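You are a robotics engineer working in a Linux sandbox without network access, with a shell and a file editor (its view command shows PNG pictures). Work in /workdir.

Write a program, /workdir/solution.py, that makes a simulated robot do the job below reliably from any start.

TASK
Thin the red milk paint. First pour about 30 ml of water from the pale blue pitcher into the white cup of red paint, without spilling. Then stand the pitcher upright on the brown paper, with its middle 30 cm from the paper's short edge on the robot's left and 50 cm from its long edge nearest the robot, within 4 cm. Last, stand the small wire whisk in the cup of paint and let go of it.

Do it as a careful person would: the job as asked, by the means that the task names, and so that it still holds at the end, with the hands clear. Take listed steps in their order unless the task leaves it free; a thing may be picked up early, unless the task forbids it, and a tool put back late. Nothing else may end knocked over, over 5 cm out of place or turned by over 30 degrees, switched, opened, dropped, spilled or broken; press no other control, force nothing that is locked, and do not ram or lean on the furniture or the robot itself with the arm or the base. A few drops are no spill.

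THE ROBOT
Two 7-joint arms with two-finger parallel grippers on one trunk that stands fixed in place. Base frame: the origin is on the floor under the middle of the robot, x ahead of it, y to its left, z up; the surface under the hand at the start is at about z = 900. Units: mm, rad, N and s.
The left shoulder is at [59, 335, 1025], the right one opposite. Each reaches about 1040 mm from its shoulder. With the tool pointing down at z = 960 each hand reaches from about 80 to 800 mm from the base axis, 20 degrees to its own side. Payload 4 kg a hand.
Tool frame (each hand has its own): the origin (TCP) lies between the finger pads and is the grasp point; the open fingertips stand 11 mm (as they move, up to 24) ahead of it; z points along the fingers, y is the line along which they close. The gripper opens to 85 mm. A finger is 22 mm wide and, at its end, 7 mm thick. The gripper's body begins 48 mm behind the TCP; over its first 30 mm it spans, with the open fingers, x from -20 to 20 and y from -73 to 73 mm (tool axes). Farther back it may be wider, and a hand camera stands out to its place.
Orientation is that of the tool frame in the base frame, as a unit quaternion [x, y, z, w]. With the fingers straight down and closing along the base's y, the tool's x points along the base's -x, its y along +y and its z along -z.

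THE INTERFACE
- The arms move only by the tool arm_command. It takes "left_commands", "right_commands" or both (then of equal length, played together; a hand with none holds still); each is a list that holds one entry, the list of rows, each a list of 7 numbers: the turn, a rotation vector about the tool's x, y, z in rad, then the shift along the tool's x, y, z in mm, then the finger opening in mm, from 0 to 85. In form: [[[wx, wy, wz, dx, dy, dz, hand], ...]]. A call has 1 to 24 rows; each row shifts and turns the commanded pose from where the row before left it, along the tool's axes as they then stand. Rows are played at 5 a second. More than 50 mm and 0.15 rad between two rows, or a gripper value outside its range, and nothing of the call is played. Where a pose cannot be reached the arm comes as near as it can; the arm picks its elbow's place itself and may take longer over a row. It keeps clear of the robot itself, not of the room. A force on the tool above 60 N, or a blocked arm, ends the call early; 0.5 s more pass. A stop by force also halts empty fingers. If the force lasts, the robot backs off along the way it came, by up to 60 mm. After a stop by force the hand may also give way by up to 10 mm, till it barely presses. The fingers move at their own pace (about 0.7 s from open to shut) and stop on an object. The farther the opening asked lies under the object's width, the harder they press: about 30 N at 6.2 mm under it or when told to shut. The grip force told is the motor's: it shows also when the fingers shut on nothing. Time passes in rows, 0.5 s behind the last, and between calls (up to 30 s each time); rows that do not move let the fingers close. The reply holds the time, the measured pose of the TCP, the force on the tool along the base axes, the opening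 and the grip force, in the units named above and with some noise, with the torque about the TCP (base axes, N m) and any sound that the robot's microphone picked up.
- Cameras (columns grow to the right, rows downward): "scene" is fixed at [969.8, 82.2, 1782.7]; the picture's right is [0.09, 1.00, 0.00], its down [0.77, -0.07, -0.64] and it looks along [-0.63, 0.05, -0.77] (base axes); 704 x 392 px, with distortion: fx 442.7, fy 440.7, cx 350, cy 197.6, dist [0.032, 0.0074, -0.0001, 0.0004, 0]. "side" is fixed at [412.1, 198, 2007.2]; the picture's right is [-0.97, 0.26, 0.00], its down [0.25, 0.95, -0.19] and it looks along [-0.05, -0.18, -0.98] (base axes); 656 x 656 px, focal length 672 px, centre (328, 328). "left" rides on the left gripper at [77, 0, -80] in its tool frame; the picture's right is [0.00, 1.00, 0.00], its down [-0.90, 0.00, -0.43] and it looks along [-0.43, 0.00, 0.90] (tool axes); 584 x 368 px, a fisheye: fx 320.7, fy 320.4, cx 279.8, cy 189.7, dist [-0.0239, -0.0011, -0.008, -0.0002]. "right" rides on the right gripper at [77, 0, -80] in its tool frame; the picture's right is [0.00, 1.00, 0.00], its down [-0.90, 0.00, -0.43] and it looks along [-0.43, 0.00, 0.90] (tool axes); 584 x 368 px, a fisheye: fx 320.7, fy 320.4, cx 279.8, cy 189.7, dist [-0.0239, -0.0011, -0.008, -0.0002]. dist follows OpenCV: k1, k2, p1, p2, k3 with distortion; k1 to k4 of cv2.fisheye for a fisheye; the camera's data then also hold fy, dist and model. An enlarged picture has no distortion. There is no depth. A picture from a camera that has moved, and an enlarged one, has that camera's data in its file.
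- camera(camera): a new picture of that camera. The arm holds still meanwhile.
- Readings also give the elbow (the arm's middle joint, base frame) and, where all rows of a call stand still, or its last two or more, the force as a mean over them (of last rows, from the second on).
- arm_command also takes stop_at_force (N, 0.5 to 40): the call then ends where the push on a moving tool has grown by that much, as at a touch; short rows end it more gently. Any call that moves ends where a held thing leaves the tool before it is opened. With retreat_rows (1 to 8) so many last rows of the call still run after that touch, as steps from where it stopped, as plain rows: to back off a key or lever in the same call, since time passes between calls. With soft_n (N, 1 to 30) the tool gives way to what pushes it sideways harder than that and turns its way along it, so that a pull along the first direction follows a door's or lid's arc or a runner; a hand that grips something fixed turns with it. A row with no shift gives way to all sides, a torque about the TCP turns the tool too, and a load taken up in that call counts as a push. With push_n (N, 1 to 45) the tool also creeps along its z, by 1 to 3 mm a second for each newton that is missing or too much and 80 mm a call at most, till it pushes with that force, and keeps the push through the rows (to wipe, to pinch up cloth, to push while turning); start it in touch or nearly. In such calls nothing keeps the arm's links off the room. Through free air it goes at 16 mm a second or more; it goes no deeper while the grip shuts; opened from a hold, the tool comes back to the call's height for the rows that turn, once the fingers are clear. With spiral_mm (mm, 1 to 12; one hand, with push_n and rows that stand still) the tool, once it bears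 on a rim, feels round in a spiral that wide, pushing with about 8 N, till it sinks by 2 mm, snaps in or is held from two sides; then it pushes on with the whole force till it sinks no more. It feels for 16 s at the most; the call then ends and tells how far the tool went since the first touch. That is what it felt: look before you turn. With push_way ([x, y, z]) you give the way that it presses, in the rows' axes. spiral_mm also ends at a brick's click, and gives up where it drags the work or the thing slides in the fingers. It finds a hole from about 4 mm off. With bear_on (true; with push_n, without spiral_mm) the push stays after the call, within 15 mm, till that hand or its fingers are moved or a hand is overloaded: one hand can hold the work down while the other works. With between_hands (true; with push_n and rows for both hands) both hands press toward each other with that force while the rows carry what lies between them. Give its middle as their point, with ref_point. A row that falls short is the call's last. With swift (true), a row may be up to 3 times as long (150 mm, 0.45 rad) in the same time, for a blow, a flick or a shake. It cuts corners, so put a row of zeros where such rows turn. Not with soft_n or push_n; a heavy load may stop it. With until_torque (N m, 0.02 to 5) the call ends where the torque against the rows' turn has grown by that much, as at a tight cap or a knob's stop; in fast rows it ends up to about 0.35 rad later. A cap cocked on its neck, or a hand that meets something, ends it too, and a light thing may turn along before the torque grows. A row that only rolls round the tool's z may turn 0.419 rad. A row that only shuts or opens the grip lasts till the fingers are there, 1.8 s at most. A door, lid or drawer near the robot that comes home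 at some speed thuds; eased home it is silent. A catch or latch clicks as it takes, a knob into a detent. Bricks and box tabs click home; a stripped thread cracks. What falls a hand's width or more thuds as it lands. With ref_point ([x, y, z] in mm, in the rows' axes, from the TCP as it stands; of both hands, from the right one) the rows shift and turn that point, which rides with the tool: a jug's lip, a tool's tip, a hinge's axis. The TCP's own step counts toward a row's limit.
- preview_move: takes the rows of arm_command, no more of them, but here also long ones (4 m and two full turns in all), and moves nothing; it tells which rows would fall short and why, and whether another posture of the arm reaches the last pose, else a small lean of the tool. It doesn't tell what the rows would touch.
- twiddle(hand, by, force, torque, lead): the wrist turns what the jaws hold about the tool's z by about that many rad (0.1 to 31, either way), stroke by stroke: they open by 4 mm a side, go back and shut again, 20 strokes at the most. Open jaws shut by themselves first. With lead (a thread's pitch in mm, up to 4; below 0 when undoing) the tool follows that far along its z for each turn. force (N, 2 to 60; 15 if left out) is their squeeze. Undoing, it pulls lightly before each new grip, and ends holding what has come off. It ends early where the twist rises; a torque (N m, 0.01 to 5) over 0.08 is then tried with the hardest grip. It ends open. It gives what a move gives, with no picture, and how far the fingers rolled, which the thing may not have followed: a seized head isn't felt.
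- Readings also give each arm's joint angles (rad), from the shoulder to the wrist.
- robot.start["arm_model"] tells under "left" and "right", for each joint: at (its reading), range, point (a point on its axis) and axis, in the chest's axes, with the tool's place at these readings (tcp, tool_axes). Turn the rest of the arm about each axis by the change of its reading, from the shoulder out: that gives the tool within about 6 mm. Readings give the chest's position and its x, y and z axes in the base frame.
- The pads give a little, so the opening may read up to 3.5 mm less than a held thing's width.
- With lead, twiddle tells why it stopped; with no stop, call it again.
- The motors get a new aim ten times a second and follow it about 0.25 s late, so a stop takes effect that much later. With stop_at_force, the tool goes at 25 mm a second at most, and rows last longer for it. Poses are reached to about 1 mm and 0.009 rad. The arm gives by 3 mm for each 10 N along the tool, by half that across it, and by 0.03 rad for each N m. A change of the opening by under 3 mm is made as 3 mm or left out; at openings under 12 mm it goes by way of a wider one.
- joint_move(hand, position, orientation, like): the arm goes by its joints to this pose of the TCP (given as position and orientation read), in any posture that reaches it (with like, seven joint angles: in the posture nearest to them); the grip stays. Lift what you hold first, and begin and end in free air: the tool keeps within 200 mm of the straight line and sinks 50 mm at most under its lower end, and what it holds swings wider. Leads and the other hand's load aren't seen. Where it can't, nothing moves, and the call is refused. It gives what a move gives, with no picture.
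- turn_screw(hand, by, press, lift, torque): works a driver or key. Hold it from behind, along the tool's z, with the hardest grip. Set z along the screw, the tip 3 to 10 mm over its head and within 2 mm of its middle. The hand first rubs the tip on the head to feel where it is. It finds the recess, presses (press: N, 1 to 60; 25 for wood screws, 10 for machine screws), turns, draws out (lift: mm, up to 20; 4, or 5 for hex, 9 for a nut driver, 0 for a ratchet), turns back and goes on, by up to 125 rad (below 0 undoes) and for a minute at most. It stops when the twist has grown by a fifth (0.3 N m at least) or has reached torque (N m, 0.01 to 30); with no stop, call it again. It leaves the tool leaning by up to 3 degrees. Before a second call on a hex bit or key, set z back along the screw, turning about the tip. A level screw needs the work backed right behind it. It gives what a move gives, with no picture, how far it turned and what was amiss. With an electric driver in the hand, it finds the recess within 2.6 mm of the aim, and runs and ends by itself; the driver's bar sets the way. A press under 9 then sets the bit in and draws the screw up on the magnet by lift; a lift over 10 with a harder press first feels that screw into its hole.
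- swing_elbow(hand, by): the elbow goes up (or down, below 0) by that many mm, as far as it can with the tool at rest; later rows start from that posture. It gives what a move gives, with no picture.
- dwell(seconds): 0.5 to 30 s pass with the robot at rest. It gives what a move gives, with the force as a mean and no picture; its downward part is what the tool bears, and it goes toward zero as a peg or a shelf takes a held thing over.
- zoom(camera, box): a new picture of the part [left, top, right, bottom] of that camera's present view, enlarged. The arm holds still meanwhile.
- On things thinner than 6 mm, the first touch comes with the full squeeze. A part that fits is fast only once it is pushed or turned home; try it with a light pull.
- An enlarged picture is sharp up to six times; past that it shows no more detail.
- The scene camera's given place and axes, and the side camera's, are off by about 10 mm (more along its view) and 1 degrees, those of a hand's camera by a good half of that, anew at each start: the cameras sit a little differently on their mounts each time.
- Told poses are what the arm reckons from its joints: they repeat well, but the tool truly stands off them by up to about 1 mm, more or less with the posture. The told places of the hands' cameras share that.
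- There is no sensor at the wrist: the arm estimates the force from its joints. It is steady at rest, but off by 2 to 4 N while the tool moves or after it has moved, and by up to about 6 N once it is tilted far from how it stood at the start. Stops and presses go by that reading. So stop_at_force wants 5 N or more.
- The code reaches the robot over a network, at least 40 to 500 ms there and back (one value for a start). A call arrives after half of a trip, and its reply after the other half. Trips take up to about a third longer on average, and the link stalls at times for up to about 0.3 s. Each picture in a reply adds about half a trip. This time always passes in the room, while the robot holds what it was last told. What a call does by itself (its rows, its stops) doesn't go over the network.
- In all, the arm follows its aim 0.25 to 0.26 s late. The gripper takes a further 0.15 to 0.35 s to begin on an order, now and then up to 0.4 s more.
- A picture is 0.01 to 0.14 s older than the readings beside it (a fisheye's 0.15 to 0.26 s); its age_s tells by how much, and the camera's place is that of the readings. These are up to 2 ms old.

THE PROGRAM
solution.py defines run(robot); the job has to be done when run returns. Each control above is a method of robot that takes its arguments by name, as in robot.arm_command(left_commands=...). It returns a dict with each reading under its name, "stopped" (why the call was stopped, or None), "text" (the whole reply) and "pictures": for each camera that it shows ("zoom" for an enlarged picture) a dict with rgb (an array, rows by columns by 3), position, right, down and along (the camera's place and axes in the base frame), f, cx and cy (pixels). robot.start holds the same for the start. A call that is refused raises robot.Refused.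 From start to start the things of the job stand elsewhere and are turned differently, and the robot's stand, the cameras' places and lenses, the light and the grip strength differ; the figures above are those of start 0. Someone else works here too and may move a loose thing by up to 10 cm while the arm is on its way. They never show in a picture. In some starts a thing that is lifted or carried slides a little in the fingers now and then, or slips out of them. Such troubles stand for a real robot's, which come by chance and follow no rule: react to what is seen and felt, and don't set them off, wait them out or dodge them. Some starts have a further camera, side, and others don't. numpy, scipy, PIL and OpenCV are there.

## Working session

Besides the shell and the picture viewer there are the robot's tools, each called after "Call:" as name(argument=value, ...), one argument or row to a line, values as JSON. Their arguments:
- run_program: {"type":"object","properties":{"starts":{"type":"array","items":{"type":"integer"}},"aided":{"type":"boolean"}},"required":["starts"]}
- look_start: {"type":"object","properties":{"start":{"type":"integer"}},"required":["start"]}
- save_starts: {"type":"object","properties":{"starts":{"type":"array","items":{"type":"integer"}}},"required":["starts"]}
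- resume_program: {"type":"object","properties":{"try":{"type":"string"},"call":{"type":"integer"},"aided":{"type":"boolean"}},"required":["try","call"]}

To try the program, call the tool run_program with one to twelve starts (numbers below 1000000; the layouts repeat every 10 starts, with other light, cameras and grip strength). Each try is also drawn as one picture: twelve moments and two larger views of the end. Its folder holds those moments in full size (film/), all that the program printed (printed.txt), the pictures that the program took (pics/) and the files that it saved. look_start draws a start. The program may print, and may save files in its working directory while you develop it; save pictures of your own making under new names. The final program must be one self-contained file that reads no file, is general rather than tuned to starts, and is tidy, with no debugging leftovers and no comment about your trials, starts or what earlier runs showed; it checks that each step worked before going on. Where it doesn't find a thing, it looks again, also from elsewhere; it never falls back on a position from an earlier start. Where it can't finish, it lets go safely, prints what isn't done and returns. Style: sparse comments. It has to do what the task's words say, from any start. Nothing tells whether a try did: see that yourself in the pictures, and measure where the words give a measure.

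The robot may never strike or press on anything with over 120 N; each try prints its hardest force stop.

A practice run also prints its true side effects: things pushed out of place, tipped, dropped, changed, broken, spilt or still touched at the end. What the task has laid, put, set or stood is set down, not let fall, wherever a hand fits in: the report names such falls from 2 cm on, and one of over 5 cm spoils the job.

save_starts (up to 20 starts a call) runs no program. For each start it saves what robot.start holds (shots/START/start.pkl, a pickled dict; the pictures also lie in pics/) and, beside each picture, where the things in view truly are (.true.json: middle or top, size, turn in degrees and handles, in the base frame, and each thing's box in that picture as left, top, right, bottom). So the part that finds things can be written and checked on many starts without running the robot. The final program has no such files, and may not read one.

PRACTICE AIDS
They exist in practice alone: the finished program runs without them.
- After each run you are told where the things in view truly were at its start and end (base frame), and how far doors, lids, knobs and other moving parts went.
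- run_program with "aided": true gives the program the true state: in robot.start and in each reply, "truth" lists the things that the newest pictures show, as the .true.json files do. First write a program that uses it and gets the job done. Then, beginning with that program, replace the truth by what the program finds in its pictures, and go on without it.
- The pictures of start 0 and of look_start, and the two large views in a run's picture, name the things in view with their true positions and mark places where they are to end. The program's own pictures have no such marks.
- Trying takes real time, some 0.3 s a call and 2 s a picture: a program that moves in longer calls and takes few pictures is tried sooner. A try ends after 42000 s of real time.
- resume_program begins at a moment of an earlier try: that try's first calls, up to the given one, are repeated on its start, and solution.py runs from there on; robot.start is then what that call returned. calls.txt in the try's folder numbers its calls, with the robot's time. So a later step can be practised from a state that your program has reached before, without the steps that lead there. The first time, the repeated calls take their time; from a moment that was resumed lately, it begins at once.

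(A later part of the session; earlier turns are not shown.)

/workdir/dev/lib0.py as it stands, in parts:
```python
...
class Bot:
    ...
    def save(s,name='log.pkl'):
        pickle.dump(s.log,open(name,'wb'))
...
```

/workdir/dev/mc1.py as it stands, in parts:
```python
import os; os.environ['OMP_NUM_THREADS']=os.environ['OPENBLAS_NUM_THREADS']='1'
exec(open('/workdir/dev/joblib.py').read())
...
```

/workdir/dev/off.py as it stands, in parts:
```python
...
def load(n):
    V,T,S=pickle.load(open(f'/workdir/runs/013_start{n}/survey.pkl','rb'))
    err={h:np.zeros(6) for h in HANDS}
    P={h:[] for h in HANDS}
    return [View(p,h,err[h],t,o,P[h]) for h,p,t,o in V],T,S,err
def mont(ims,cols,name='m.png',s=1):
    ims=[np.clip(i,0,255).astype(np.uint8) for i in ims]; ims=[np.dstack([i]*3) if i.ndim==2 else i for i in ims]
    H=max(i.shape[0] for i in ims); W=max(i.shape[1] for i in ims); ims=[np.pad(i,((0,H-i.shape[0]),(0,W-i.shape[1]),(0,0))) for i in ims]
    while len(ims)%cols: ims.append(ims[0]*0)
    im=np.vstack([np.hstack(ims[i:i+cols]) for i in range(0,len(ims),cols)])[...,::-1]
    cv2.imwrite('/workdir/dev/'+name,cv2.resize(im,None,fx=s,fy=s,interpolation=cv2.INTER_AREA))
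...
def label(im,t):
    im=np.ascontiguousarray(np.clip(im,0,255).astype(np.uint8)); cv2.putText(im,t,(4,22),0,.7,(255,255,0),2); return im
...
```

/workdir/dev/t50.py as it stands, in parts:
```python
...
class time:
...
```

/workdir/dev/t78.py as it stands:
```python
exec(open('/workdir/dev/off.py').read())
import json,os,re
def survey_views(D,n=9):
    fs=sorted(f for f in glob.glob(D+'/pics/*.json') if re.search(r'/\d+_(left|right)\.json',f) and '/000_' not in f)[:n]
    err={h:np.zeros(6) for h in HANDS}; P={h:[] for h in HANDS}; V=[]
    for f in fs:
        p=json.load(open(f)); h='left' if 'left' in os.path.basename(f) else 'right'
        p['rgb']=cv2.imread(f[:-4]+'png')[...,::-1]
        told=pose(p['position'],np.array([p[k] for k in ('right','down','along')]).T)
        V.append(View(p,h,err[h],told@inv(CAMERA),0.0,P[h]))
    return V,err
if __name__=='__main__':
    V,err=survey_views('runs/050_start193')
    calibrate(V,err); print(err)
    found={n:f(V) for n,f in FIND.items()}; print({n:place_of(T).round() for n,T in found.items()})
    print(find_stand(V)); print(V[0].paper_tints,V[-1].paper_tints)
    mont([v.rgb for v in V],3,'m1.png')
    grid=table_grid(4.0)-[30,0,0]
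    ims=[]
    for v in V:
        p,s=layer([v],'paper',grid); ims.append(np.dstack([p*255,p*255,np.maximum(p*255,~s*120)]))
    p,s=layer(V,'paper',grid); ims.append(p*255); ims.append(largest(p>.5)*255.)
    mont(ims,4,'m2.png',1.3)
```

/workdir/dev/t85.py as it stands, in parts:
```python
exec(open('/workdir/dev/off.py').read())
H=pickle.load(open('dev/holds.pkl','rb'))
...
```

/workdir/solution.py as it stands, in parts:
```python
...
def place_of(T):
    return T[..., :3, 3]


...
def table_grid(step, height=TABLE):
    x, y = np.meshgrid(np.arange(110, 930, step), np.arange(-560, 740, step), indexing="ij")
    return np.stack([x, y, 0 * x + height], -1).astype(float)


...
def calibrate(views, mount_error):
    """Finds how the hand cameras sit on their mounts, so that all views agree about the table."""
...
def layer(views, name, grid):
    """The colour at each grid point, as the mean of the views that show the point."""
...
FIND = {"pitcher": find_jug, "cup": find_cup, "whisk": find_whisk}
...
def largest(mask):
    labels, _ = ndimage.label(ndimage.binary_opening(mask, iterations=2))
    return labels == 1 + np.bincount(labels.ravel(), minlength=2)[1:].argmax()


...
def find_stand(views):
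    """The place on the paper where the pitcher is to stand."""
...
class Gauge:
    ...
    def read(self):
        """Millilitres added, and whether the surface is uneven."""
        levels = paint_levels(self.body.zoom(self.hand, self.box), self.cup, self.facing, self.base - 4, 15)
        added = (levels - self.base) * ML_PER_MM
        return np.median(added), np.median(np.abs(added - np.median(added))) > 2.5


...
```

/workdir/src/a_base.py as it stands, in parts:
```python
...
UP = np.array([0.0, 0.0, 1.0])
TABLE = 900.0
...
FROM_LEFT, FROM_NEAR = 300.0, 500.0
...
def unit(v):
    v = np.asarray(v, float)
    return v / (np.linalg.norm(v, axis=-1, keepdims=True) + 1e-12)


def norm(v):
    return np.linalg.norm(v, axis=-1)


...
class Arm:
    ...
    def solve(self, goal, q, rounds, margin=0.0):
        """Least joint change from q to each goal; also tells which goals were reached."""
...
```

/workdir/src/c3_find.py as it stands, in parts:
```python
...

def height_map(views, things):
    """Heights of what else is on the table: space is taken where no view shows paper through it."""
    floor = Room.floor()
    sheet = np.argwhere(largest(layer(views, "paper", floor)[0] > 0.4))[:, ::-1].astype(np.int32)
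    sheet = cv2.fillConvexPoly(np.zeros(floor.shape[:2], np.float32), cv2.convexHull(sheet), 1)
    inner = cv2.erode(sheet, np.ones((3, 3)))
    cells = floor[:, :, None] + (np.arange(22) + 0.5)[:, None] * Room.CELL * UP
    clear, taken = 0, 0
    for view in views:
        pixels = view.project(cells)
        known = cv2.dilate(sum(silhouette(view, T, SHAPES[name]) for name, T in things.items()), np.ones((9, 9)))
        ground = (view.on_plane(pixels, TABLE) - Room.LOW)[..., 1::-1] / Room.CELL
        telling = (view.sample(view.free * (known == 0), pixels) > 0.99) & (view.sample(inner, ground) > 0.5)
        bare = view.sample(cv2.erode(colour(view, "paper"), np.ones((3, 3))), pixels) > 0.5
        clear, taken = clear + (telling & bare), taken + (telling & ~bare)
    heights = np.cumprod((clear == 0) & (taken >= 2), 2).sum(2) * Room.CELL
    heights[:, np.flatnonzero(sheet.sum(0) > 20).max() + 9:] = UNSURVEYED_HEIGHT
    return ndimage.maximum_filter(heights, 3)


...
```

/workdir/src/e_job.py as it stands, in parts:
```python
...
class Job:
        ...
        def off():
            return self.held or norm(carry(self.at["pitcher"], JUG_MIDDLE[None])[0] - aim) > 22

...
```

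Call:
run_program(
  starts=[530,531,532,533,534,535,536,537,538,539],
)

```text
start 530: the program ran to its end; ended at 265 s after 137 calls; force stops 0; side effects: none; picture: runs/055_start530/film.png
truly, at the start (base frame, mm): pale blue pitcher middle [627.0, 249.0, 978.0], turned 99.0 degrees; paint cup middle [358.0, -216.0, 938.0], turned -148.0 degrees; papered table top top [540.0, -350.0, 900.0], turned -90.0 degrees; mini whisk middle [316.0, -49.0, 912.0], turned -6.0 degrees; white mixing cup middle [280.0, 545.0, 938.0], turned -90.0 degrees; kitchen scale tare button middle [238.0, 679.0, 919.0], slid to -0.0 (shut 0.0, open 2.0); bottle cap middle [326.0, 273.0, 1030.0], turned -28.0 degrees; powder spoon middle [475.0, 650.0, 909.0], turned -87.0 degrees; kitchen scale middle [320.0, 740.0, 909.0], turned -86.0 degrees; two-inch paint brush middle [405.0, 7.0, 907.0], turned 4.0 degrees; yellow mixing cup middle [580.0, 550.0, 938.0], turned -90.0 degrees; bonding agent bottle middle [326.0, 273.0, 967.0], turned -28.0 degrees; kraft paper sheet middle [534.0, -366.0, 900.0], its own corners [[172.0, 361.0, 900.0], [165.0, -1089.0, 900.0], [887.0, -1094.0, 900.0], [888.0, 385.0, 900.0]], 100% lying open; powder tub middle [590.0, 760.0, 943.0], turned -55.0 degrees; mixer switch middle [424.0, 872.0, 933.0], slid to 0.0 (shut 0.0, open 12.0); cordless paint mixer middle [423.0, 872.0, 915.0], turned -90.0 degrees
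truly, at the end (base frame, mm): pale blue pitcher middle [662.0, 68.0, 978.0], turned 146.0 degrees; paint cup middle [357.0, -215.0, 938.0], turned -148.0 degrees; papered table top top [540.0, -350.0, 900.0], turned -90.0 degrees; mini whisk middle [378.0, -203.0, 960.0], turned -150.0 degrees; bottle cap middle [326.0, 273.0, 1030.0], turned -28.0 degrees; bonding agent bottle middle [326.0, 273.0, 967.0], turned -28.0 degrees; white mixing cup middle [280.0, 545.0, 938.0], turned -90.0 degrees; half-painted board middle [504.0, -474.0, 910.0], turned -21.0 degrees; used measuring scoop middle [356.0, 181.0, 918.0], turned -90.0 degrees; kraft paper sheet middle [534.0, -366.0, 900.0], its own corners [[172.0, 361.0, 900.0], [165.0, -1089.0, 900.0], [887.0, -1094.0, 900.0], [888.0, 385.0, 900.0]], 100% lying open; kitchen scale tare button middle [238.0, 679.0, 919.0], slid to -0.0 (shut 0.0, open 2.0); powder spoon middle [475.0, 650.0, 909.0], turned -87.0 degrees; yellow mixing cup middle [580.0, 550.0, 938.0], turned -90.0 degrees
truly, parts that move: kitchen scale tare button slides from 0 (shut) to 2 (open) mm: -0 at the start, -0 to -0 on the way, -0 at the end; mixer switch slides from 0 (shut) to 12 (open) mm: 0 at the start, 0 to 0 on the way, 0 at the end
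Done, with about 29 ml poured.

start 531: the program ran to its end; ended at 271 s after 144 calls; force stops 0; side effects: none; picture: runs/055_start531/film.png
truly, at the start (base frame, mm): pale blue pitcher middle [510.0, 370.0, 978.0], turned 89.0 degrees; paint cup middle [502.0, -71.0, 938.0], turned -75.0 degrees; papered table top top [540.0, -300.0, 900.0], turned -90.0 degrees; mini whisk middle [316.0, 1.0, 912.0], turned -6.0 degrees; white mixing cup middle [280.0, 595.0, 938.0], turned -90.0 degrees; kitchen scale tare button middle [238.0, 729.0, 919.0], slid to -0.0 (shut 0.0, open 2.0); bottle cap middle [326.0, 323.0, 1030.0], turned -28.0 degrees; kitchen scale middle [320.0, 790.0, 909.0], turned -86.0 degrees; powder spoon middle [475.0, 700.0, 909.0], turned -87.0 degrees; two-inch paint brush middle [405.0, 57.0, 907.0], turned 4.0 degrees; bonding agent bottle middle [326.0, 323.0, 967.0], turned -28.0 degrees; yellow mixing cup middle [580.0, 600.0, 938.0], turned -90.0 degrees; kraft paper sheet middle [534.0, -316.0, 900.0], its own corners [[172.0, 411.0, 900.0], [165.0, -1039.0, 900.0], [887.0, -1044.0, 900.0], [888.0, 435.0, 900.0]], 100% lying open; mixer switch middle [424.0, 922.0, 933.0], slid to 0.0 (shut 0.0, open 12.0); cordless paint mixer middle [423.0, 922.0, 915.0], turned -90.0 degrees; powder tub middle [590.0, 810.0, 943.0], turned -55.0 degrees
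truly, at the end (base frame, mm): pale blue pitcher middle [663.0, 194.0, 978.0], turned 172.0 degrees; paint cup middle [502.0, -71.0, 938.0], turned -75.0 degrees; papered table top top [540.0, -300.0, 900.0], turned -90.0 degrees; mini whisk middle [523.0, -59.0, 960.0], turned -150.0 degrees; bottle cap middle [326.0, 323.0, 1030.0], turned -28.0 degrees; bonding agent bottle middle [326.0, 323.0, 967.0], turned -28.0 degrees; white mixing cup middle [280.0, 595.0, 938.0], turned -90.0 degrees; used measuring scoop middle [356.0, 231.0, 918.0], turned -90.0 degrees; half-painted board middle [504.0, -425.0, 910.0], turned -21.0 degrees; kraft paper sheet middle [534.0, -316.0, 900.0], its own corners [[172.0, 411.0, 900.0], [165.0, -1039.0, 900.0], [887.0, -1044.0, 900.0], [888.0, 435.0, 900.0]], 100% lying open; wax lump middle [339.0, -697.0, 906.0], turned -90.0 degrees
truly, parts that move: kitchen scale tare button slides from 0 (shut) to 2 (open) mm: -0 at the start, -0 to -0 on the way, -0 at the end; mixer switch slides from 0 (shut) to 12 (open) mm: 0 at the start, 0 to 0 on the way, 0 at the end
Done, with about 29 ml poured.

start 532: the program ran to its end; ended at 297 s after 147 calls; force stops 0; side effects: none; picture: runs/055_start532/film.png
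truly, at the start (base frame, mm): pale blue pitcher middle [535.0, 141.0, 978.0], turned -105.0 degrees; paint cup middle [521.0, -184.0, 938.0], turned 108.0 degrees; papered table top top [540.0, -400.0, 900.0], turned -90.0 degrees; mini whisk middle [316.0, -99.0, 912.0], turned -6.0 degrees; bottle cap middle [326.0, 223.0, 1030.0], turned -28.0 degrees; bonding agent bottle middle [326.0, 223.0, 967.0], turned -28.0 degrees; used measuring scoop middle [356.0, 131.0, 918.0], turned -90.0 degrees; two-inch paint brush middle [405.0, -43.0, 907.0], turned 4.0 degrees; kraft paper sheet middle [534.0, -416.0, 900.0], its own corners [[172.0, 311.0, 900.0], [165.0, -1139.0, 900.0], [887.0, -1144.0, 900.0], [888.0, 335.0, 900.0]], 100% lying open
truly, at the end (base frame, mm): pale blue pitcher middle [660.0, 25.0, 978.0], turned -166.0 degrees; paint cup middle [521.0, -184.0, 938.0], turned 108.0 degrees; papered table top top [540.0, -400.0, 900.0], turned -90.0 degrees; mini whisk middle [546.0, -186.0, 961.0], turned -177.0 degrees; bottle cap middle [325.0, 222.0, 1030.0], turned -28.0 degrees; white mixing cup middle [280.0, 495.0, 938.0], turned -90.0 degrees; bonding agent bottle middle [325.0, 222.0, 967.0], turned -28.0 degrees; half-painted board middle [505.0, -525.0, 910.0], turned -21.0 degrees; kraft paper sheet middle [534.0, -416.0, 900.0], its own corners [[171.0, 310.0, 900.0], [167.0, -1140.0, 900.0], [889.0, -1144.0, 900.0], [887.0, 336.0, 900.0]], 100% lying open; yellow mixing cup middle [580.0, 500.0, 938.0], turned -90.0 degrees; used measuring scoop middle [356.0, 131.0, 918.0], turned -90.0 degrees
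truly, parts that move: kitchen scale tare button slides from 0 (shut) to 2 (open) mm: -0 at the start, -0 to -0 on the way, -0 at the end
Done, with about 27 ml poured.

start 533: the program ran to its end; ended at 352 s after 161 calls; force stops 0; side effects: none; picture: runs/055_start533/film.png
truly, at the start (base frame, mm): pale blue pitcher middle [673.0, 237.0, 978.0], turned -136.0 degrees; paint cup middle [195.0, -198.0, 938.0], turned 92.0 degrees; papered table top top [540.0, -400.0, 900.0], turned -90.0 degrees; mini whisk middle [316.0, -99.0, 912.0], turned -6.0 degrees; white mixing cup middle [280.0, 495.0, 938.0], turned -90.0 degrees; kitchen scale tare button middle [238.0, 629.0, 919.0], slid to -0.0 (shut 0.0, open 2.0); powder spoon middle [475.0, 600.0, 909.0], turned -87.0 degrees; kitchen scale middle [320.0, 690.0, 909.0], turned -86.0 degrees; two-inch paint brush middle [405.0, -43.0, 907.0], turned 4.0 degrees; kraft paper sheet middle [534.0, -416.0, 900.0], its own corners [[172.0, 311.0, 900.0], [165.0, -1139.0, 900.0], [887.0, -1144.0, 900.0], [888.0, 335.0, 900.0]], 100% lying open; bottle cap middle [326.0, 223.0, 1030.0], turned -28.0 degrees; yellow mixing cup middle [580.0, 500.0, 938.0], turned -90.0 degrees; half-painted board middle [504.0, -525.0, 910.0], turned -21.0 degrees; mixer switch middle [424.0, 822.0, 933.0], slid to 0.0 (shut 0.0, open 12.0); bonding agent bottle middle [326.0, 223.0, 967.0], turned -28.0 degrees; powder tub middle [590.0, 710.0, 943.0], turned -55.0 degrees
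truly, at the end (base frame, mm): pale blue pitcher middle [655.0, 17.0, 978.0], turned 78.0 degrees; paint cup middle [194.0, -198.0, 938.0], turned 92.0 degrees; papered table top top [540.0, -400.0, 900.0], turned -90.0 degrees; mini whisk middle [170.0, -196.0, 960.0], turned -2.0 degrees; bottle cap middle [326.0, 223.0, 1030.0], turned -28.0 degrees; white mixing cup middle [280.0, 495.0, 938.0], turned -90.0 degrees; bonding agent bottle middle [326.0, 223.0, 967.0], turned -28.0 degrees; kitchen scale tare button middle [238.0, 629.0, 919.0], slid to -0.0 (shut 0.0, open 2.0); half-painted board middle [504.0, -525.0, 910.0], turned -21.0 degrees; powder spoon middle [475.0, 600.0, 909.0], turned -87.0 degrees; kraft paper sheet middle [534.0, -416.0, 900.0], its own corners [[172.0, 311.0, 900.0], [165.0, -1139.0, 900.0], [887.0, -1144.0, 900.0], [888.0, 335.0, 900.0]], 100% lying open; yellow mixing cup middle [580.0, 500.0, 938.0], turned -90.0 degrees; kitchen scale middle [320.0, 690.0, 909.0], turned -86.0 degrees; used measuring scoop middle [356.0, 131.0, 918.0], turned -90.0 degrees
truly, parts that move: kitchen scale tare button slides from 0 (shut) to 2 (open) mm: -0 at the start, -0 to -0 on the way, -0 at the end; mixer switch slides from 0 (shut) to 12 (open) mm: 0 at the start, 0 to 0 on the way, 0 at the end
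Done, with about 29 ml poured.

start 534: the program ran to its end; ended at 254 s after 136 calls; force stops 0; side effects: none; picture: runs/055_start534/film.png
truly, at the start (base frame, mm): pale blue pitcher middle [568.0, 288.0, 978.0], turned 160.0 degrees; paint cup middle [498.0, -144.0, 938.0], turned 154.0 degrees; papered table top top [540.0, -300.0, 900.0], turned -90.0 degrees; mini whisk middle [316.0, 1.0, 912.0], turned -6.0 degrees; white mixing cup middle [280.0, 595.0, 938.0], turned -90.0 degrees; bottle cap middle [326.0, 323.0, 1030.0], turned -28.0 degrees; kitchen scale tare button middle [238.0, 729.0, 919.0], slid to -0.0 (shut 0.0, open 2.0); two-inch paint brush middle [405.0, 57.0, 907.0], turned 4.0 degrees; powder spoon middle [475.0, 700.0, 909.0], turned -87.0 degrees; kitchen scale middle [320.0, 790.0, 909.0], turned -86.0 degrees; bonding agent bottle middle [326.0, 323.0, 967.0], turned -28.0 degrees; yellow mixing cup middle [580.0, 600.0, 938.0], turned -90.0 degrees; kraft paper sheet middle [534.0, -316.0, 900.0], its own corners [[172.0, 411.0, 900.0], [165.0, -1039.0, 900.0], [887.0, -1044.0, 900.0], [888.0, 435.0, 900.0]], 100% lying open; used measuring scoop middle [356.0, 231.0, 918.0], turned -90.0 degrees; mixer switch middle [424.0, 922.0, 933.0], slid to 0.0 (shut 0.0, open 12.0); powder tub middle [590.0, 810.0, 943.0], turned -55.0 degrees
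truly, at the end (base frame, mm): pale blue pitcher middle [663.0, 118.0, 978.0], turned 161.0 degrees; paint cup middle [499.0, -143.0, 938.0], turned 154.0 degrees; papered table top top [540.0, -300.0, 900.0], turned -90.0 degrees; mini whisk middle [523.0, -139.0, 960.0], turned -163.0 degrees; bottle cap middle [325.0, 322.0, 1030.0], turned -28.0 degrees; bonding agent bottle middle [325.0, 322.0, 967.0], turned -28.0 degrees; white mixing cup middle [280.0, 595.0, 938.0], turned -90.0 degrees; used measuring scoop middle [356.0, 231.0, 918.0], turned -90.0 degrees; half-painted board middle [504.0, -425.0, 910.0], turned -21.0 degrees; kraft paper sheet middle [534.0, -316.0, 900.0], its own corners [[172.0, 410.0, 900.0], [165.0, -1040.0, 900.0], [887.0, -1044.0, 900.0], [888.0, 435.0, 900.0]], 100% lying open; wax lump middle [339.0, -698.0, 906.0], turned -90.0 degrees
truly, parts that move: kitchen scale tare button slides from 0 (shut) to 2 (open) mm: -0 at the start, -0 to -0 on the way, -0 at the end; mixer switch slides from 0 (shut) to 12 (open) mm: 0 at the start, 0 to 0 on the way, 0 at the end
Done, with about 31 ml poured.

start 535: the program ran to its end; ended at 257 s after 135 calls; force stops 0; side effects: none; picture: runs/055_start535/film.png
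truly, at the start (base frame, mm): pale blue pitcher middle [552.0, 197.0, 978.0], turned 75.0 degrees; paint cup middle [357.0, -229.0, 938.0], turned -89.0 degrees; papered table top top [540.0, -350.0, 900.0], turned -90.0 degrees; mini whisk middle [316.0, -49.0, 912.0], turned -6.0 degrees; bottle cap middle [326.0, 273.0, 1030.0], turned -28.0 degrees; used measuring scoop middle [356.0, 181.0, 918.0], turned -90.0 degrees; two-inch paint brush middle [405.0, 7.0, 907.0], turned 4.0 degrees; bonding agent bottle middle [326.0, 273.0, 967.0], turned -28.0 degrees; kraft paper sheet middle [534.0, -366.0, 900.0], its own corners [[172.0, 361.0, 900.0], [165.0, -1089.0, 900.0], [887.0, -1094.0, 900.0], [888.0, 385.0, 900.0]], 100% lying open
truly, at the end (base frame, mm): pale blue pitcher middle [662.0, 73.0, 978.0], turned 160.0 degrees; paint cup middle [359.0, -230.0, 938.0], turned -86.0 degrees; papered table top top [540.0, -350.0, 900.0], turned -90.0 degrees; mini whisk middle [376.0, -212.0, 960.0], turned -143.0 degrees; bottle cap middle [326.0, 273.0, 1030.0], turned -28.0 degrees; bonding agent bottle middle [326.0, 273.0, 967.0], turned -28.0 degrees; white mixing cup middle [280.0, 545.0, 938.0], turned -90.0 degrees; half-painted board middle [504.0, -475.0, 910.0], turned -21.0 degrees; used measuring scoop middle [356.0, 181.0, 918.0], turned -90.0 degrees; kraft paper sheet middle [534.0, -366.0, 900.0], its own corners [[172.0, 361.0, 900.0], [165.0, -1089.0, 900.0], [887.0, -1094.0, 900.0], [888.0, 385.0, 900.0]], 100% lying open; kitchen scale tare button middle [238.0, 679.0, 919.0], slid to -0.0 (shut 0.0, open 2.0); powder spoon middle [475.0, 650.0, 909.0], turned -87.0 degrees; yellow mixing cup middle [580.0, 550.0, 938.0], turned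 -90.0 degrees
truly, parts that move: kitchen scale tare button slides from 0 (shut) to 2 (open) mm: -0 at the start, -0 to -0 on the way, -0 at the end
Done, with about 28 ml poured.

start 536: the program ran to its end; ended at 388 s after 198 calls; force stops 0; side effects: none; picture: runs/055_start536/film.png
truly, at the start (base frame, mm): pale blue pitcher middle [621.0, 328.0, 978.0], turned 39.0 degrees; paint cup middle [225.0, -186.0, 938.0], turned -66.0 degrees; papered table top top [540.0, -350.0, 900.0], turned -90.0 degrees; mini whisk middle [316.0, -49.0, 912.0], turned -6.0 degrees; white mixing cup middle [280.0, 545.0, 938.0], turned -90.0 degrees; kitchen scale tare button middle [238.0, 679.0, 919.0], slid to -0.0 (shut 0.0, open 2.0); two-inch paint brush middle [405.0, 7.0, 907.0], turned 4.0 degrees; kitchen scale middle [320.0, 740.0, 909.0], turned -86.0 degrees; powder spoon middle [475.0, 650.0, 909.0], turned -87.0 degrees; bottle cap middle [326.0, 273.0, 1030.0], turned -28.0 degrees; yellow mixing cup middle [580.0, 550.0, 938.0], turned -90.0 degrees; bonding agent bottle middle [326.0, 273.0, 967.0], turned -28.0 degrees; mixer switch middle [424.0, 872.0, 933.0], slid to 0.0 (shut 0.0, open 12.0); kraft paper sheet middle [534.0, -366.0, 900.0], its own corners [[172.0, 361.0, 900.0], [165.0, -1089.0, 900.0], [887.0, -1094.0, 900.0], [888.0, 385.0, 900.0]], 100% lying open; used measuring scoop middle [356.0, 181.0, 918.0], turned -90.0 degrees; powder tub middle [590.0, 760.0, 943.0], turned -55.0 degrees
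truly, at the end (base frame, mm): pale blue pitcher middle [646.0, 74.0, 978.0], turned 18.0 degrees; paint cup middle [226.0, -183.0, 938.0], turned -64.0 degrees; papered table top top [540.0, -350.0, 900.0], turned -90.0 degrees; mini whisk middle [203.0, -189.0, 959.0], turned 14.0 degrees; bottle cap middle [324.0, 270.0, 1030.0], turned -28.0 degrees; bonding agent bottle middle [324.0, 270.0, 967.0], turned -28.0 degrees; white mixing cup middle [280.0, 545.0, 938.0], turned -90.0 degrees; half-painted board middle [504.0, -475.0, 910.0], turned -21.0 degrees; used measuring scoop middle [355.0, 178.0, 918.0], turned -90.0 degrees; kraft paper sheet middle [533.0, -367.0, 901.0], its own corners [[170.0, 357.0, 900.0], [165.0, -1089.0, 900.0], [887.0, -1094.0, 900.0], [886.0, 385.0, 900.0]], 100% lying open; powder spoon middle [475.0, 650.0, 909.0], turned -87.0 degrees; yellow mixing cup middle [580.0, 550.0, 938.0], turned -90.0 degrees
truly, parts that move: kitchen scale tare button slides from 0 (shut) to 2 (open) mm: -0 at the start, -0 to -0 on the way, -0 at the end; mixer switch slides from 0 (shut) to 12 (open) mm: 0 at the start, 0 to 0 on the way, 0 at the end
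Trying again: the pitcher slid in the fingers.
Done, with about 31 ml poured.

start 537: the program ran to its end; ended at 321 s after 160 calls; force stops 0; side effects: none; picture: runs/055_start537/film.png
truly, at the start (base frame, mm): pale blue pitcher middle [745.0, 215.0, 978.0], turned -170.0 degrees; paint cup middle [247.0, -120.0, 938.0], turned 138.0 degrees; papered table top top [590.0, -300.0, 900.0], turned -90.0 degrees; mini whisk middle [366.0, 1.0, 912.0], turned -6.0 degrees; bottle cap middle [376.0, 323.0, 1030.0], turned -28.0 degrees; bonding agent bottle middle [376.0, 323.0, 967.0], turned -28.0 degrees; used measuring scoop middle [406.0, 231.0, 918.0], turned -90.0 degrees; two-inch paint brush middle [455.0, 57.0, 907.0], turned 4.0 degrees; kraft paper sheet middle [584.0, -316.0, 900.0], its own corners [[222.0, 411.0, 900.0], [215.0, -1039.0, 900.0], [937.0, -1044.0, 900.0], [938.0, 435.0, 900.0]], 100% lying open; half-painted board middle [554.0, -424.0, 910.0], turned -21.0 degrees
truly, at the end (base frame, mm): pale blue pitcher middle [702.0, 113.0, 978.0], turned 59.0 degrees; paint cup middle [246.0, -120.0, 938.0], turned 137.0 degrees; papered table top top [590.0, -300.0, 900.0], turned -90.0 degrees; mini whisk middle [223.0, -118.0, 960.0], turned 0.0 degrees; bottle cap middle [376.0, 323.0, 1030.0], turned -28.0 degrees; bonding agent bottle middle [376.0, 323.0, 967.0], turned -28.0 degrees; white mixing cup middle [330.0, 595.0, 938.0], turned -90.0 degrees; used measuring scoop middle [406.0, 231.0, 918.0], turned -90.0 degrees; half-painted board middle [554.0, -424.0, 910.0], turned -21.0 degrees; wax lump middle [389.0, -697.0, 906.0], turned -90.0 degrees
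truly, parts that move: kitchen scale tare button slides from 0 (shut) to 2 (open) mm: -0 at the start, -0 to -0 on the way, -0 at the end
Done, with about 31 ml poured.

start 538: the program ran to its end; ended at 336 s after 150 calls; force stops 0; side effects: none; picture: runs/055_start538/film.png
truly, at the start (base frame, mm): pale blue pitcher middle [647.0, 269.0, 978.0], turned -70.0 degrees; paint cup middle [291.0, -153.0, 938.0], turned 99.0 degrees; papered table top top [540.0, -300.0, 900.0], turned -90.0 degrees; mini whisk middle [316.0, 1.0, 912.0], turned -6.0 degrees; white mixing cup middle [280.0, 595.0, 938.0], turned -90.0 degrees; bottle cap middle [326.0, 323.0, 1030.0], turned -28.0 degrees; kitchen scale tare button middle [238.0, 729.0, 919.0], slid to -0.0 (shut 0.0, open 2.0); powder spoon middle [475.0, 700.0, 909.0], turned -87.0 degrees; bonding agent bottle middle [326.0, 323.0, 967.0], turned -28.0 degrees; kitchen scale middle [320.0, 790.0, 909.0], turned -86.0 degrees; two-inch paint brush middle [405.0, 57.0, 907.0], turned 4.0 degrees; yellow mixing cup middle [580.0, 600.0, 938.0], turned -90.0 degrees; kraft paper sheet middle [534.0, -316.0, 900.0], its own corners [[172.0, 411.0, 900.0], [165.0, -1039.0, 900.0], [887.0, -1044.0, 900.0], [888.0, 435.0, 900.0]], 100% lying open; half-painted board middle [504.0, -425.0, 910.0], turned -21.0 degrees; used measuring scoop middle [356.0, 231.0, 918.0], turned -90.0 degrees; mixer switch middle [424.0, 922.0, 933.0], slid to 0.0 (shut 0.0, open 12.0)
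truly, at the end (base frame, mm): pale blue pitcher middle [650.0, 115.0, 978.0], turned 39.0 degrees; paint cup middle [291.0, -153.0, 938.0], turned 99.0 degrees; papered table top top [540.0, -300.0, 900.0], turned -90.0 degrees; mini whisk middle [268.0, -146.0, 960.0], turned -16.0 degrees; bottle cap middle [326.0, 323.0, 1030.0], turned -28.0 degrees; bonding agent bottle middle [326.0, 323.0, 967.0], turned -28.0 degrees; white mixing cup middle [280.0, 595.0, 938.0], turned -90.0 degrees; used measuring scoop middle [356.0, 231.0, 918.0], turned -90.0 degrees; half-painted board middle [504.0, -425.0, 910.0], turned -21.0 degrees; kraft paper sheet middle [534.0, -316.0, 900.0], its own corners [[172.0, 411.0, 900.0], [165.0, -1039.0, 900.0], [887.0, -1044.0, 900.0], [888.0, 435.0, 900.0]], 100% lying open; wax lump middle [339.0, -697.0, 906.0], turned -90.0 degrees
truly, parts that move: kitchen scale tare button slides from 0 (shut) to 2 (open) mm: -0 at the start, -0 to -0 on the way, -0 at the end; mixer switch slides from 0 (shut) to 12 (open) mm: 0 at the start, 0 to 0 on the way, 0 at the end
Done, with about 32 ml poured.

start 539: the program ran to its end; ended at 245 s after 153 calls; force stops 0; side effects: none; picture: runs/055_start539/film.png
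truly, at the start (base frame, mm): pale blue pitcher middle [562.0, 248.0, 978.0], turned -61.0 degrees; paint cup middle [524.0, -175.0, 938.0], turned -102.0 degrees; papered table top top [540.0, -400.0, 900.0], turned -90.0 degrees; mini whisk middle [316.0, -99.0, 912.0], turned -6.0 degrees; white mixing cup middle [280.0, 495.0, 938.0], turned -90.0 degrees; kitchen scale tare button middle [238.0, 629.0, 919.0], slid to -0.0 (shut 0.0, open 2.0); kitchen scale middle [320.0, 690.0, 909.0], turned -86.0 degrees; powder spoon middle [475.0, 600.0, 909.0], turned -87.0 degrees; two-inch paint brush middle [405.0, -43.0, 907.0], turned 4.0 degrees; yellow mixing cup middle [580.0, 500.0, 938.0], turned -90.0 degrees; bottle cap middle [326.0, 223.0, 1030.0], turned -28.0 degrees; mixer switch middle [424.0, 822.0, 933.0], slid to 0.0 (shut 0.0, open 12.0); cordless paint mixer middle [423.0, 822.0, 915.0], turned -90.0 degrees; powder tub middle [590.0, 710.0, 943.0], turned -55.0 degrees; bonding agent bottle middle [326.0, 223.0, 967.0], turned -28.0 degrees; used measuring scoop middle [356.0, 131.0, 918.0], turned -90.0 degrees
truly, at the end (base frame, mm): pale blue pitcher middle [661.0, 29.0, 978.0], turned -168.0 degrees; paint cup middle [524.0, -175.0, 938.0], turned -102.0 degrees; papered table top top [540.0, -400.0, 900.0], turned -90.0 degrees; mini whisk middle [548.0, -175.0, 960.0], turned -179.0 degrees; bottle cap middle [326.0, 223.0, 1030.0], turned -28.0 degrees; white mixing cup middle [280.0, 495.0, 938.0], turned -90.0 degrees; bonding agent bottle middle [326.0, 223.0, 967.0], turned -28.0 degrees; kitchen scale tare button middle [238.0, 629.0, 919.0], slid to -0.0 (shut 0.0, open 2.0); half-painted board middle [504.0, -524.0, 910.0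], turned -21.0 degrees; powder spoon middle [475.0, 600.0, 909.0], turned -87.0 degrees; kraft paper sheet middle [534.0, -416.0, 900.0], its own corners [[172.0, 310.0, 900.0], [165.0, -1139.0, 900.0], [887.0, -1144.0, 900.0], [888.0, 335.0, 900.0]], 100% lying open; yellow mixing cup middle [580.0, 500.0, 938.0], turned -90.0 degrees; kitchen scale middle [320.0, 690.0, 909.0], turned -86.0 degrees; used measuring scoop middle [356.0, 131.0, 918.0], turned -90.0 degrees
truly, parts that move: kitchen scale tare button slides from 0 (shut) to 2 (open) mm: -0 at the start, -0 to -0 on the way, -0 at the end; mixer switch slides from 0 (shut) to 12 (open) mm: 0 at the start, 0 to 0 on the way, 0 at the end
Done, with about 26 ml poured.
```

```bash
cd /workdir && md5sum solution.py && cat > dev/t94.py <<'EOF'
__name__='x'; exec(open('/workdir/dev/t78.py').read())
V,err=survey_views('runs/055_start531')
calibrate(V,err); print(err)
found={n:f(V) for n,f in FIND.items()}; print({n:place_of(T).round() for n,T in found.items()})
print(find_stand(V)); print(np.round(V[0].paper_tints,2),np.round(V[-1].paper_tints,2))
mont([v.rgb for v in V],3,'m1.png',.8)
grid=table_grid(4.0)-[30,0,0]
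ims=[]
for v in V:
    p,s=layer([v],'paper',grid); ims.append(np.dstack([p*255,p*255,np.maximum(p*255,~s*120)]))
p,s=layer(V,'paper',grid); ims.append(p*255); ims.append(largest(p>.5)*255.)
mont(ims,4,'m2.png',1.1)
EOF
python3 dev/t94.py
```

```text
246e6a7a9ae4a434b6178bc567369f0f  solution.py
{'left': array([ 1.96206196e+00,  6.08475945e+00, -1.11592043e+01,  1.21079211e-02,
        5.29485631e-03, -3.82881044e-03]), 'right': array([ 2.21422125e+00,  3.35349791e+00, -5.71836330e+00, -2.41967813e-03,
        1.46646531e-02,  1.70204792e-03])}
{'pitcher': array([510., 388., 900.]), 'cup': array([503., -72., 900.]), 'whisk': array([281.,   4., 908.])}
[664.00152488 194.30498298 900.        ]
[[0.11 0.17 4.9 ]
 [0.12 0.16 4.79]
 [0.12 0.17 4.78]
 [0.12 0.16 4.84]] [[0.14 0.19 4.8 ]
 [0.14 0.19 4.73]
 [0.14 0.18 4.8 ]
 [0.13 0.17 4.86]
 [0.11 0.14 4.87]]
```

View /workdir/dev/m1.png

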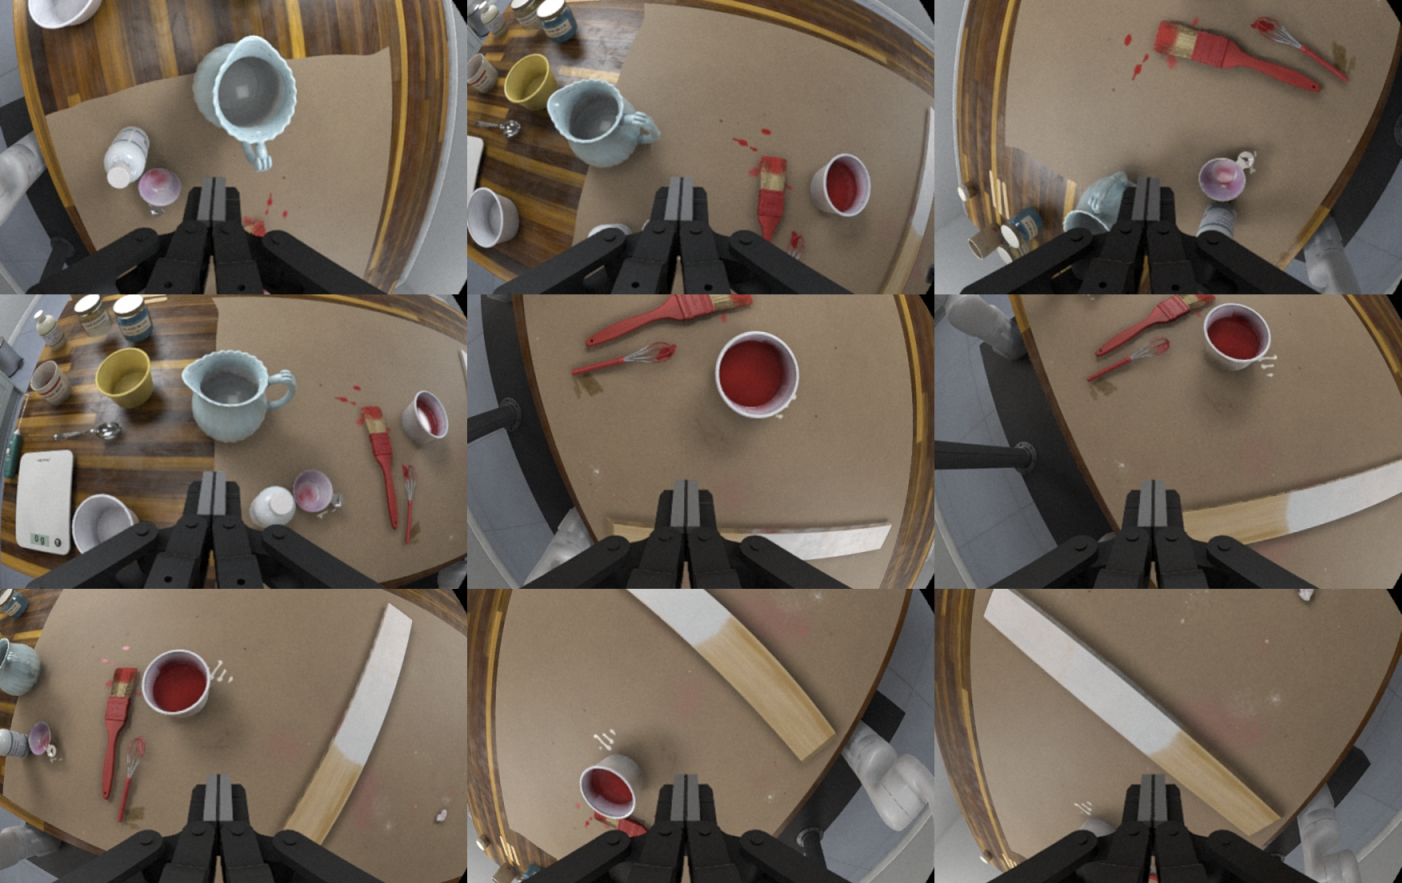

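View /workdir/dev/m2.png

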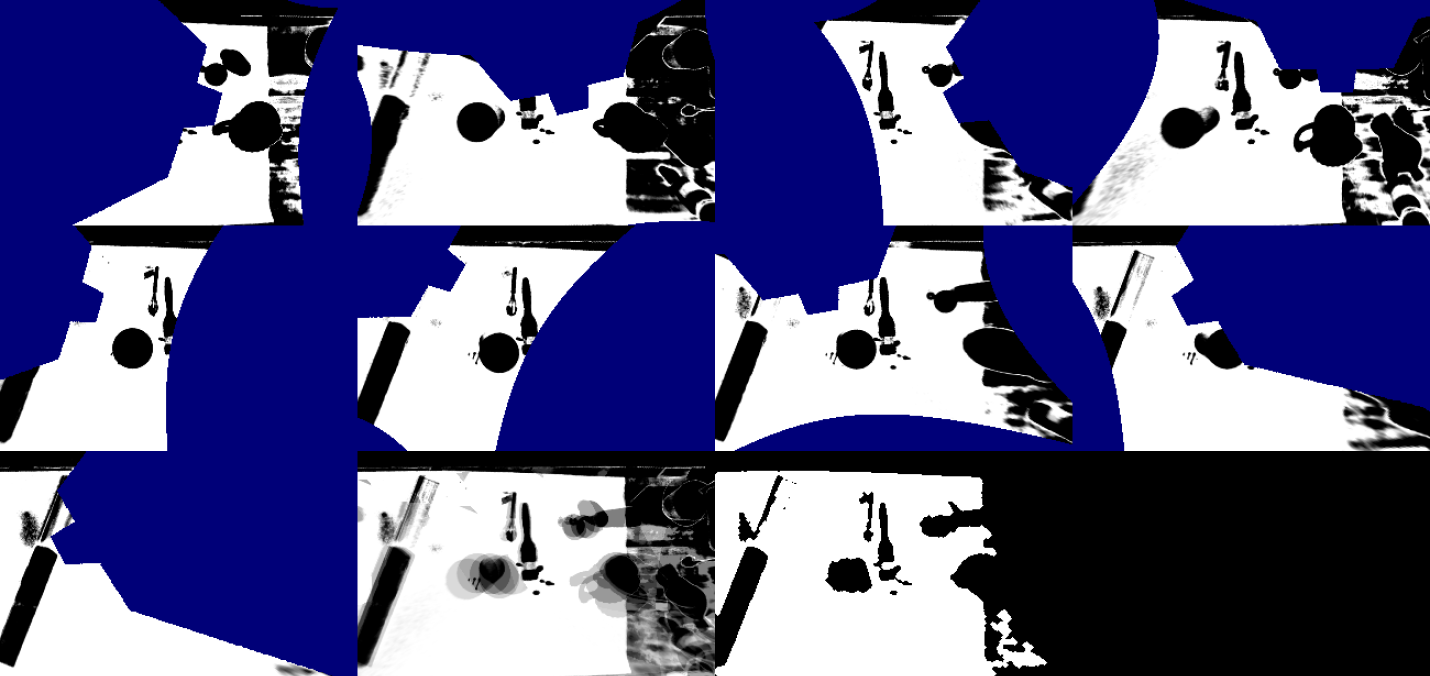

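```bash
cd /workdir && grep -n "def table_grid" -A6 src/*.py && grep -n "fit_line\|largest(" src/*.py && cat > dev/t95.py <<'EOF'
import os; os.environ['OMP_NUM_THREADS']=os.environ['OPENBLAS_NUM_THREADS']='1'
__name__='x'; exec(open('/workdir/dev/t78.py').read())
k=int(sys.argv[1]); out={}
runs=sorted(d for d in glob.glob('runs/0[45]*_start*') if d[5:8] in('040','042','043','049','050','053','055'))+sorted(glob.glob('runs/038_start*'))
for D in runs[k::2]:
    try:
        V,err=survey_views(D); calibrate(V,err)
        for f in FIND.values(): pass
        grid=table_grid(4.0)-[30,0,0]
        p,s=layer(V,'paper',grid); out[D]=(p,s,find_stand(V))
    except Exception as e: print(D,repr(e))
pickle.dump(out,open('dev/paper%d.pkl'%k,'wb')); print(len(out))
EOF
time (python3 dev/t95.py 0 & python3 dev/t95.py 1; wait)
```

```text
src/c1_calib.py:3:def table_grid(step, height=TABLE):
src/c1_calib.py-4-    x, y = np.meshgrid(np.arange(110, 930, step), np.arange(-560, 740, step), indexing="ij")
src/c1_calib.py-5-    return np.stack([x, y, 0 * x + height], -1).astype(float)
src/c1_calib.py-6-
src/c1_calib.py-7-
src/c1_calib.py-8-def from_above(view, image, grid):
src/c1_calib.py-9-    """The image laid out on the grid, and where that is well seen."""
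src/c3_find.py:100:def largest(mask):
src/c3_find.py:105:def fit_line(along, across):
src/c3_find.py:119:    sheet = largest(paper > 0.5)
src/c3_find.py:126:    (a, left_at), (b, near_at) = fit_line(left[:, 0], left[:, 1] + step / 2), fit_line(near[:, 1], near[:, 0] - step / 2)
src/c3_find.py:133:    sheet = np.argwhere(largest(layer(views, "paper", floor)[0] > 0.4))[:, ::-1].astype(np.int32)
40
40
real	1m21.728s
user	2m38.526s
sys	0m1.014s
```

```bash
cd /workdir && cp -r src old/src_e && python3 - <<'EOF'
p='src/c3_find.py'; s=open(p).read()
a=s.index('def largest(mask):'); b=s.index('def height_map(')
s=s[:a]+'''def last_edge(paper, seen, grid):
    """The straight line at which the paper ends toward the grid's last column: a point on it and its outward direction."""
    smooth = ndimage.uniform_filter1d(paper, 3, axis=1)
    beyond = np.cumsum(paper[:, ::-1], 1) / np.maximum(np.cumsum(seen[:, ::-1], 1), 1)
    fall = (np.roll(smooth, 2, 1) - np.roll(smooth, -2, 1)) * (1 - beyond[:, ::-1])
    fall *= ndimage.minimum_filter1d(seen, 7, axis=1, mode="constant")
    rows, columns = np.indices(paper.shape)
    middle, slopes = len(paper) // 2, np.linspace(-0.3, 0.3, 121)
    scores = np.array([ndimage.map_coordinates(fall, [rows, columns + slope * (rows - middle)], order=1).sum(0) for slope in slopes])
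    s, column = np.unravel_index(scores.argmax(), scores.shape)
    outward = unit(grid[0, 1] - grid[0, 0] - slopes[s] * (grid[1, 0] - grid[0, 0]))
    return (grid[middle, column], outward) if scores.max() > 20 else None


def find_stand(views):
    """The place on the paper where the pitcher is to stand."""
    grid = table_grid(4.0) - [30, 0, 0]
    maps = *layer(views, "paper", grid), grid
    left, near = last_edge(*maps), last_edge(*(np.swapaxes(one, 0, 1)[:, ::-1] for one in maps))
    if left is None or near is None or abs(left[1] @ near[1]) > 0.12:
        return None
    return np.linalg.solve([left[1], near[1], UP], [left[0] @ left[1] - FROM_LEFT, near[0] @ near[1] - FROM_NEAR, TABLE])


def largest(mask):
    labels, _ = ndimage.label(ndimage.binary_opening(mask, iterations=2))
    return labels == 1 + np.bincount(labels.ravel(), minlength=2)[1:].argmax()


'''+s[b:]
open(p,'w').write(s)
EOF
cat > dev/t96.py <<'EOF'
exec(open('/workdir/dev/off.py').read())
P={**pickle.load(open('dev/paper0.pkl','rb')),**pickle.load(open('dev/paper1.pkl','rb'))}
GOAL={0:(648,75),5:(648,75),6:(648,75),1:(648,125),4:(648,125),8:(648,125),2:(648,25),3:(648,25),9:(648,25),7:(698,125)}
_mc=ndimage.map_coordinates; E=[]; O=[]; Q=[]
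for D,(p,s,old) in sorted(P.items()):
    layer=lambda *a:(p,s); t=time.time(); new=find_stand(None); dt=time.time()-t; g=GOAL[int(D[-1])]
    grid=table_grid(4.0)-[30,0,0]; m=(p,s,grid); l,n=last_edge(*m),last_edge(*(np.swapaxes(o,0,1)[:,::-1] for o in m))
    if new is None: print(D,'None',l,n); continue
    E.append(new[:2]-g); O.append(old[:2]-g); Q.append((l[1][0],n[1][1],l[1]@n[1]))
    if norm(E[-1]-[14,0])>9 or norm(O[-1]-[14,0])>12: print(D,O[-1].round(),E[-1].round(),np.round(Q[-1],3))
for n,A in (('old',O),('new',E),('dirs',np.array(Q)*1000)): print(n,len(A),np.percentile(A,[0,5,50,95,100],axis=0).T.round(1).tolist())
print(dt)
EOF
python3 dev/t96.py
```

```text
runs/038_start141 [16. -8.] [ 13. -10.] [-0.015  0.02   0.035]
runs/040_start150 [12. -6.] [ 8. -9.] [-0.015  0.02   0.035]
runs/043_start171 [17. 60.] [ 13. -10.] [-0.015  0.025  0.04 ]
runs/043_start177 [13. -9.] [ 11. -11.] [-0.01   0.025  0.035]
runs/049_start181 [16. 60.] [13. -6.] [-0.015  0.025  0.04 ]
runs/049_start185 [11. -6.] [ 8. -9.] [-0.015  0.02   0.035]
runs/050_start197 [17. -9.] [ 15. -10.] [-0.015  0.025  0.04 ]
runs/053_start527 [15. -9.] [ 15. -10.] [-0.015  0.02   0.035]
runs/055_start531 [16. 69.] [13. -6.] [-0.015  0.025  0.04 ]
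runs/055_start532 [13. -4.] [10. -9.] [0.    0.025 0.025]
old 80 [[9.8, 11.8, 14.0, 15.9, 17.1], [-9.3, -8.2, -5.4, 2.8, 69.3]]
new 80 [[7.7, 10.1, 11.8, 14.7, 14.9], [-10.8, -9.7, -6.4, -2.7, -0.8]]
dirs 80 [[-25.0, -20.2, -15.0, -14.7, 0.0], [15.0, 15.0, 20.0, 30.0, 30.0], [25.0, 30.0, 40.0, 45.0, 45.0]]
0.429640531539917
```

```bash
cd /workdir && ls runs/049_start181/film && python3 -c "
from PIL import Image
ims=[Image.open(f'runs/{r}/film.png') for r in ('043_start171','049_start181')]
print([i.size for i in ims])
W,H=ims[0].size
o=Image.new('RGB',(W,2*int(H*.42)))
for k,i in enumerate(ims): o.paste(i.crop((0,i.size[1]-int(H*.42),W,i.size[1])),(0,k*int(H*.42)))
o.save('dev/m1.png')"
```

```text
00_0s.png
01_31s.png
02_54s.png
03_89s.png
04_120s.png
05_146s.png
06_165s.png
07_199s.png
08_249s.png
09_294s.png
10_347s.png
11_405s.png
[(1280, 1000), (1280, 1000)]
```

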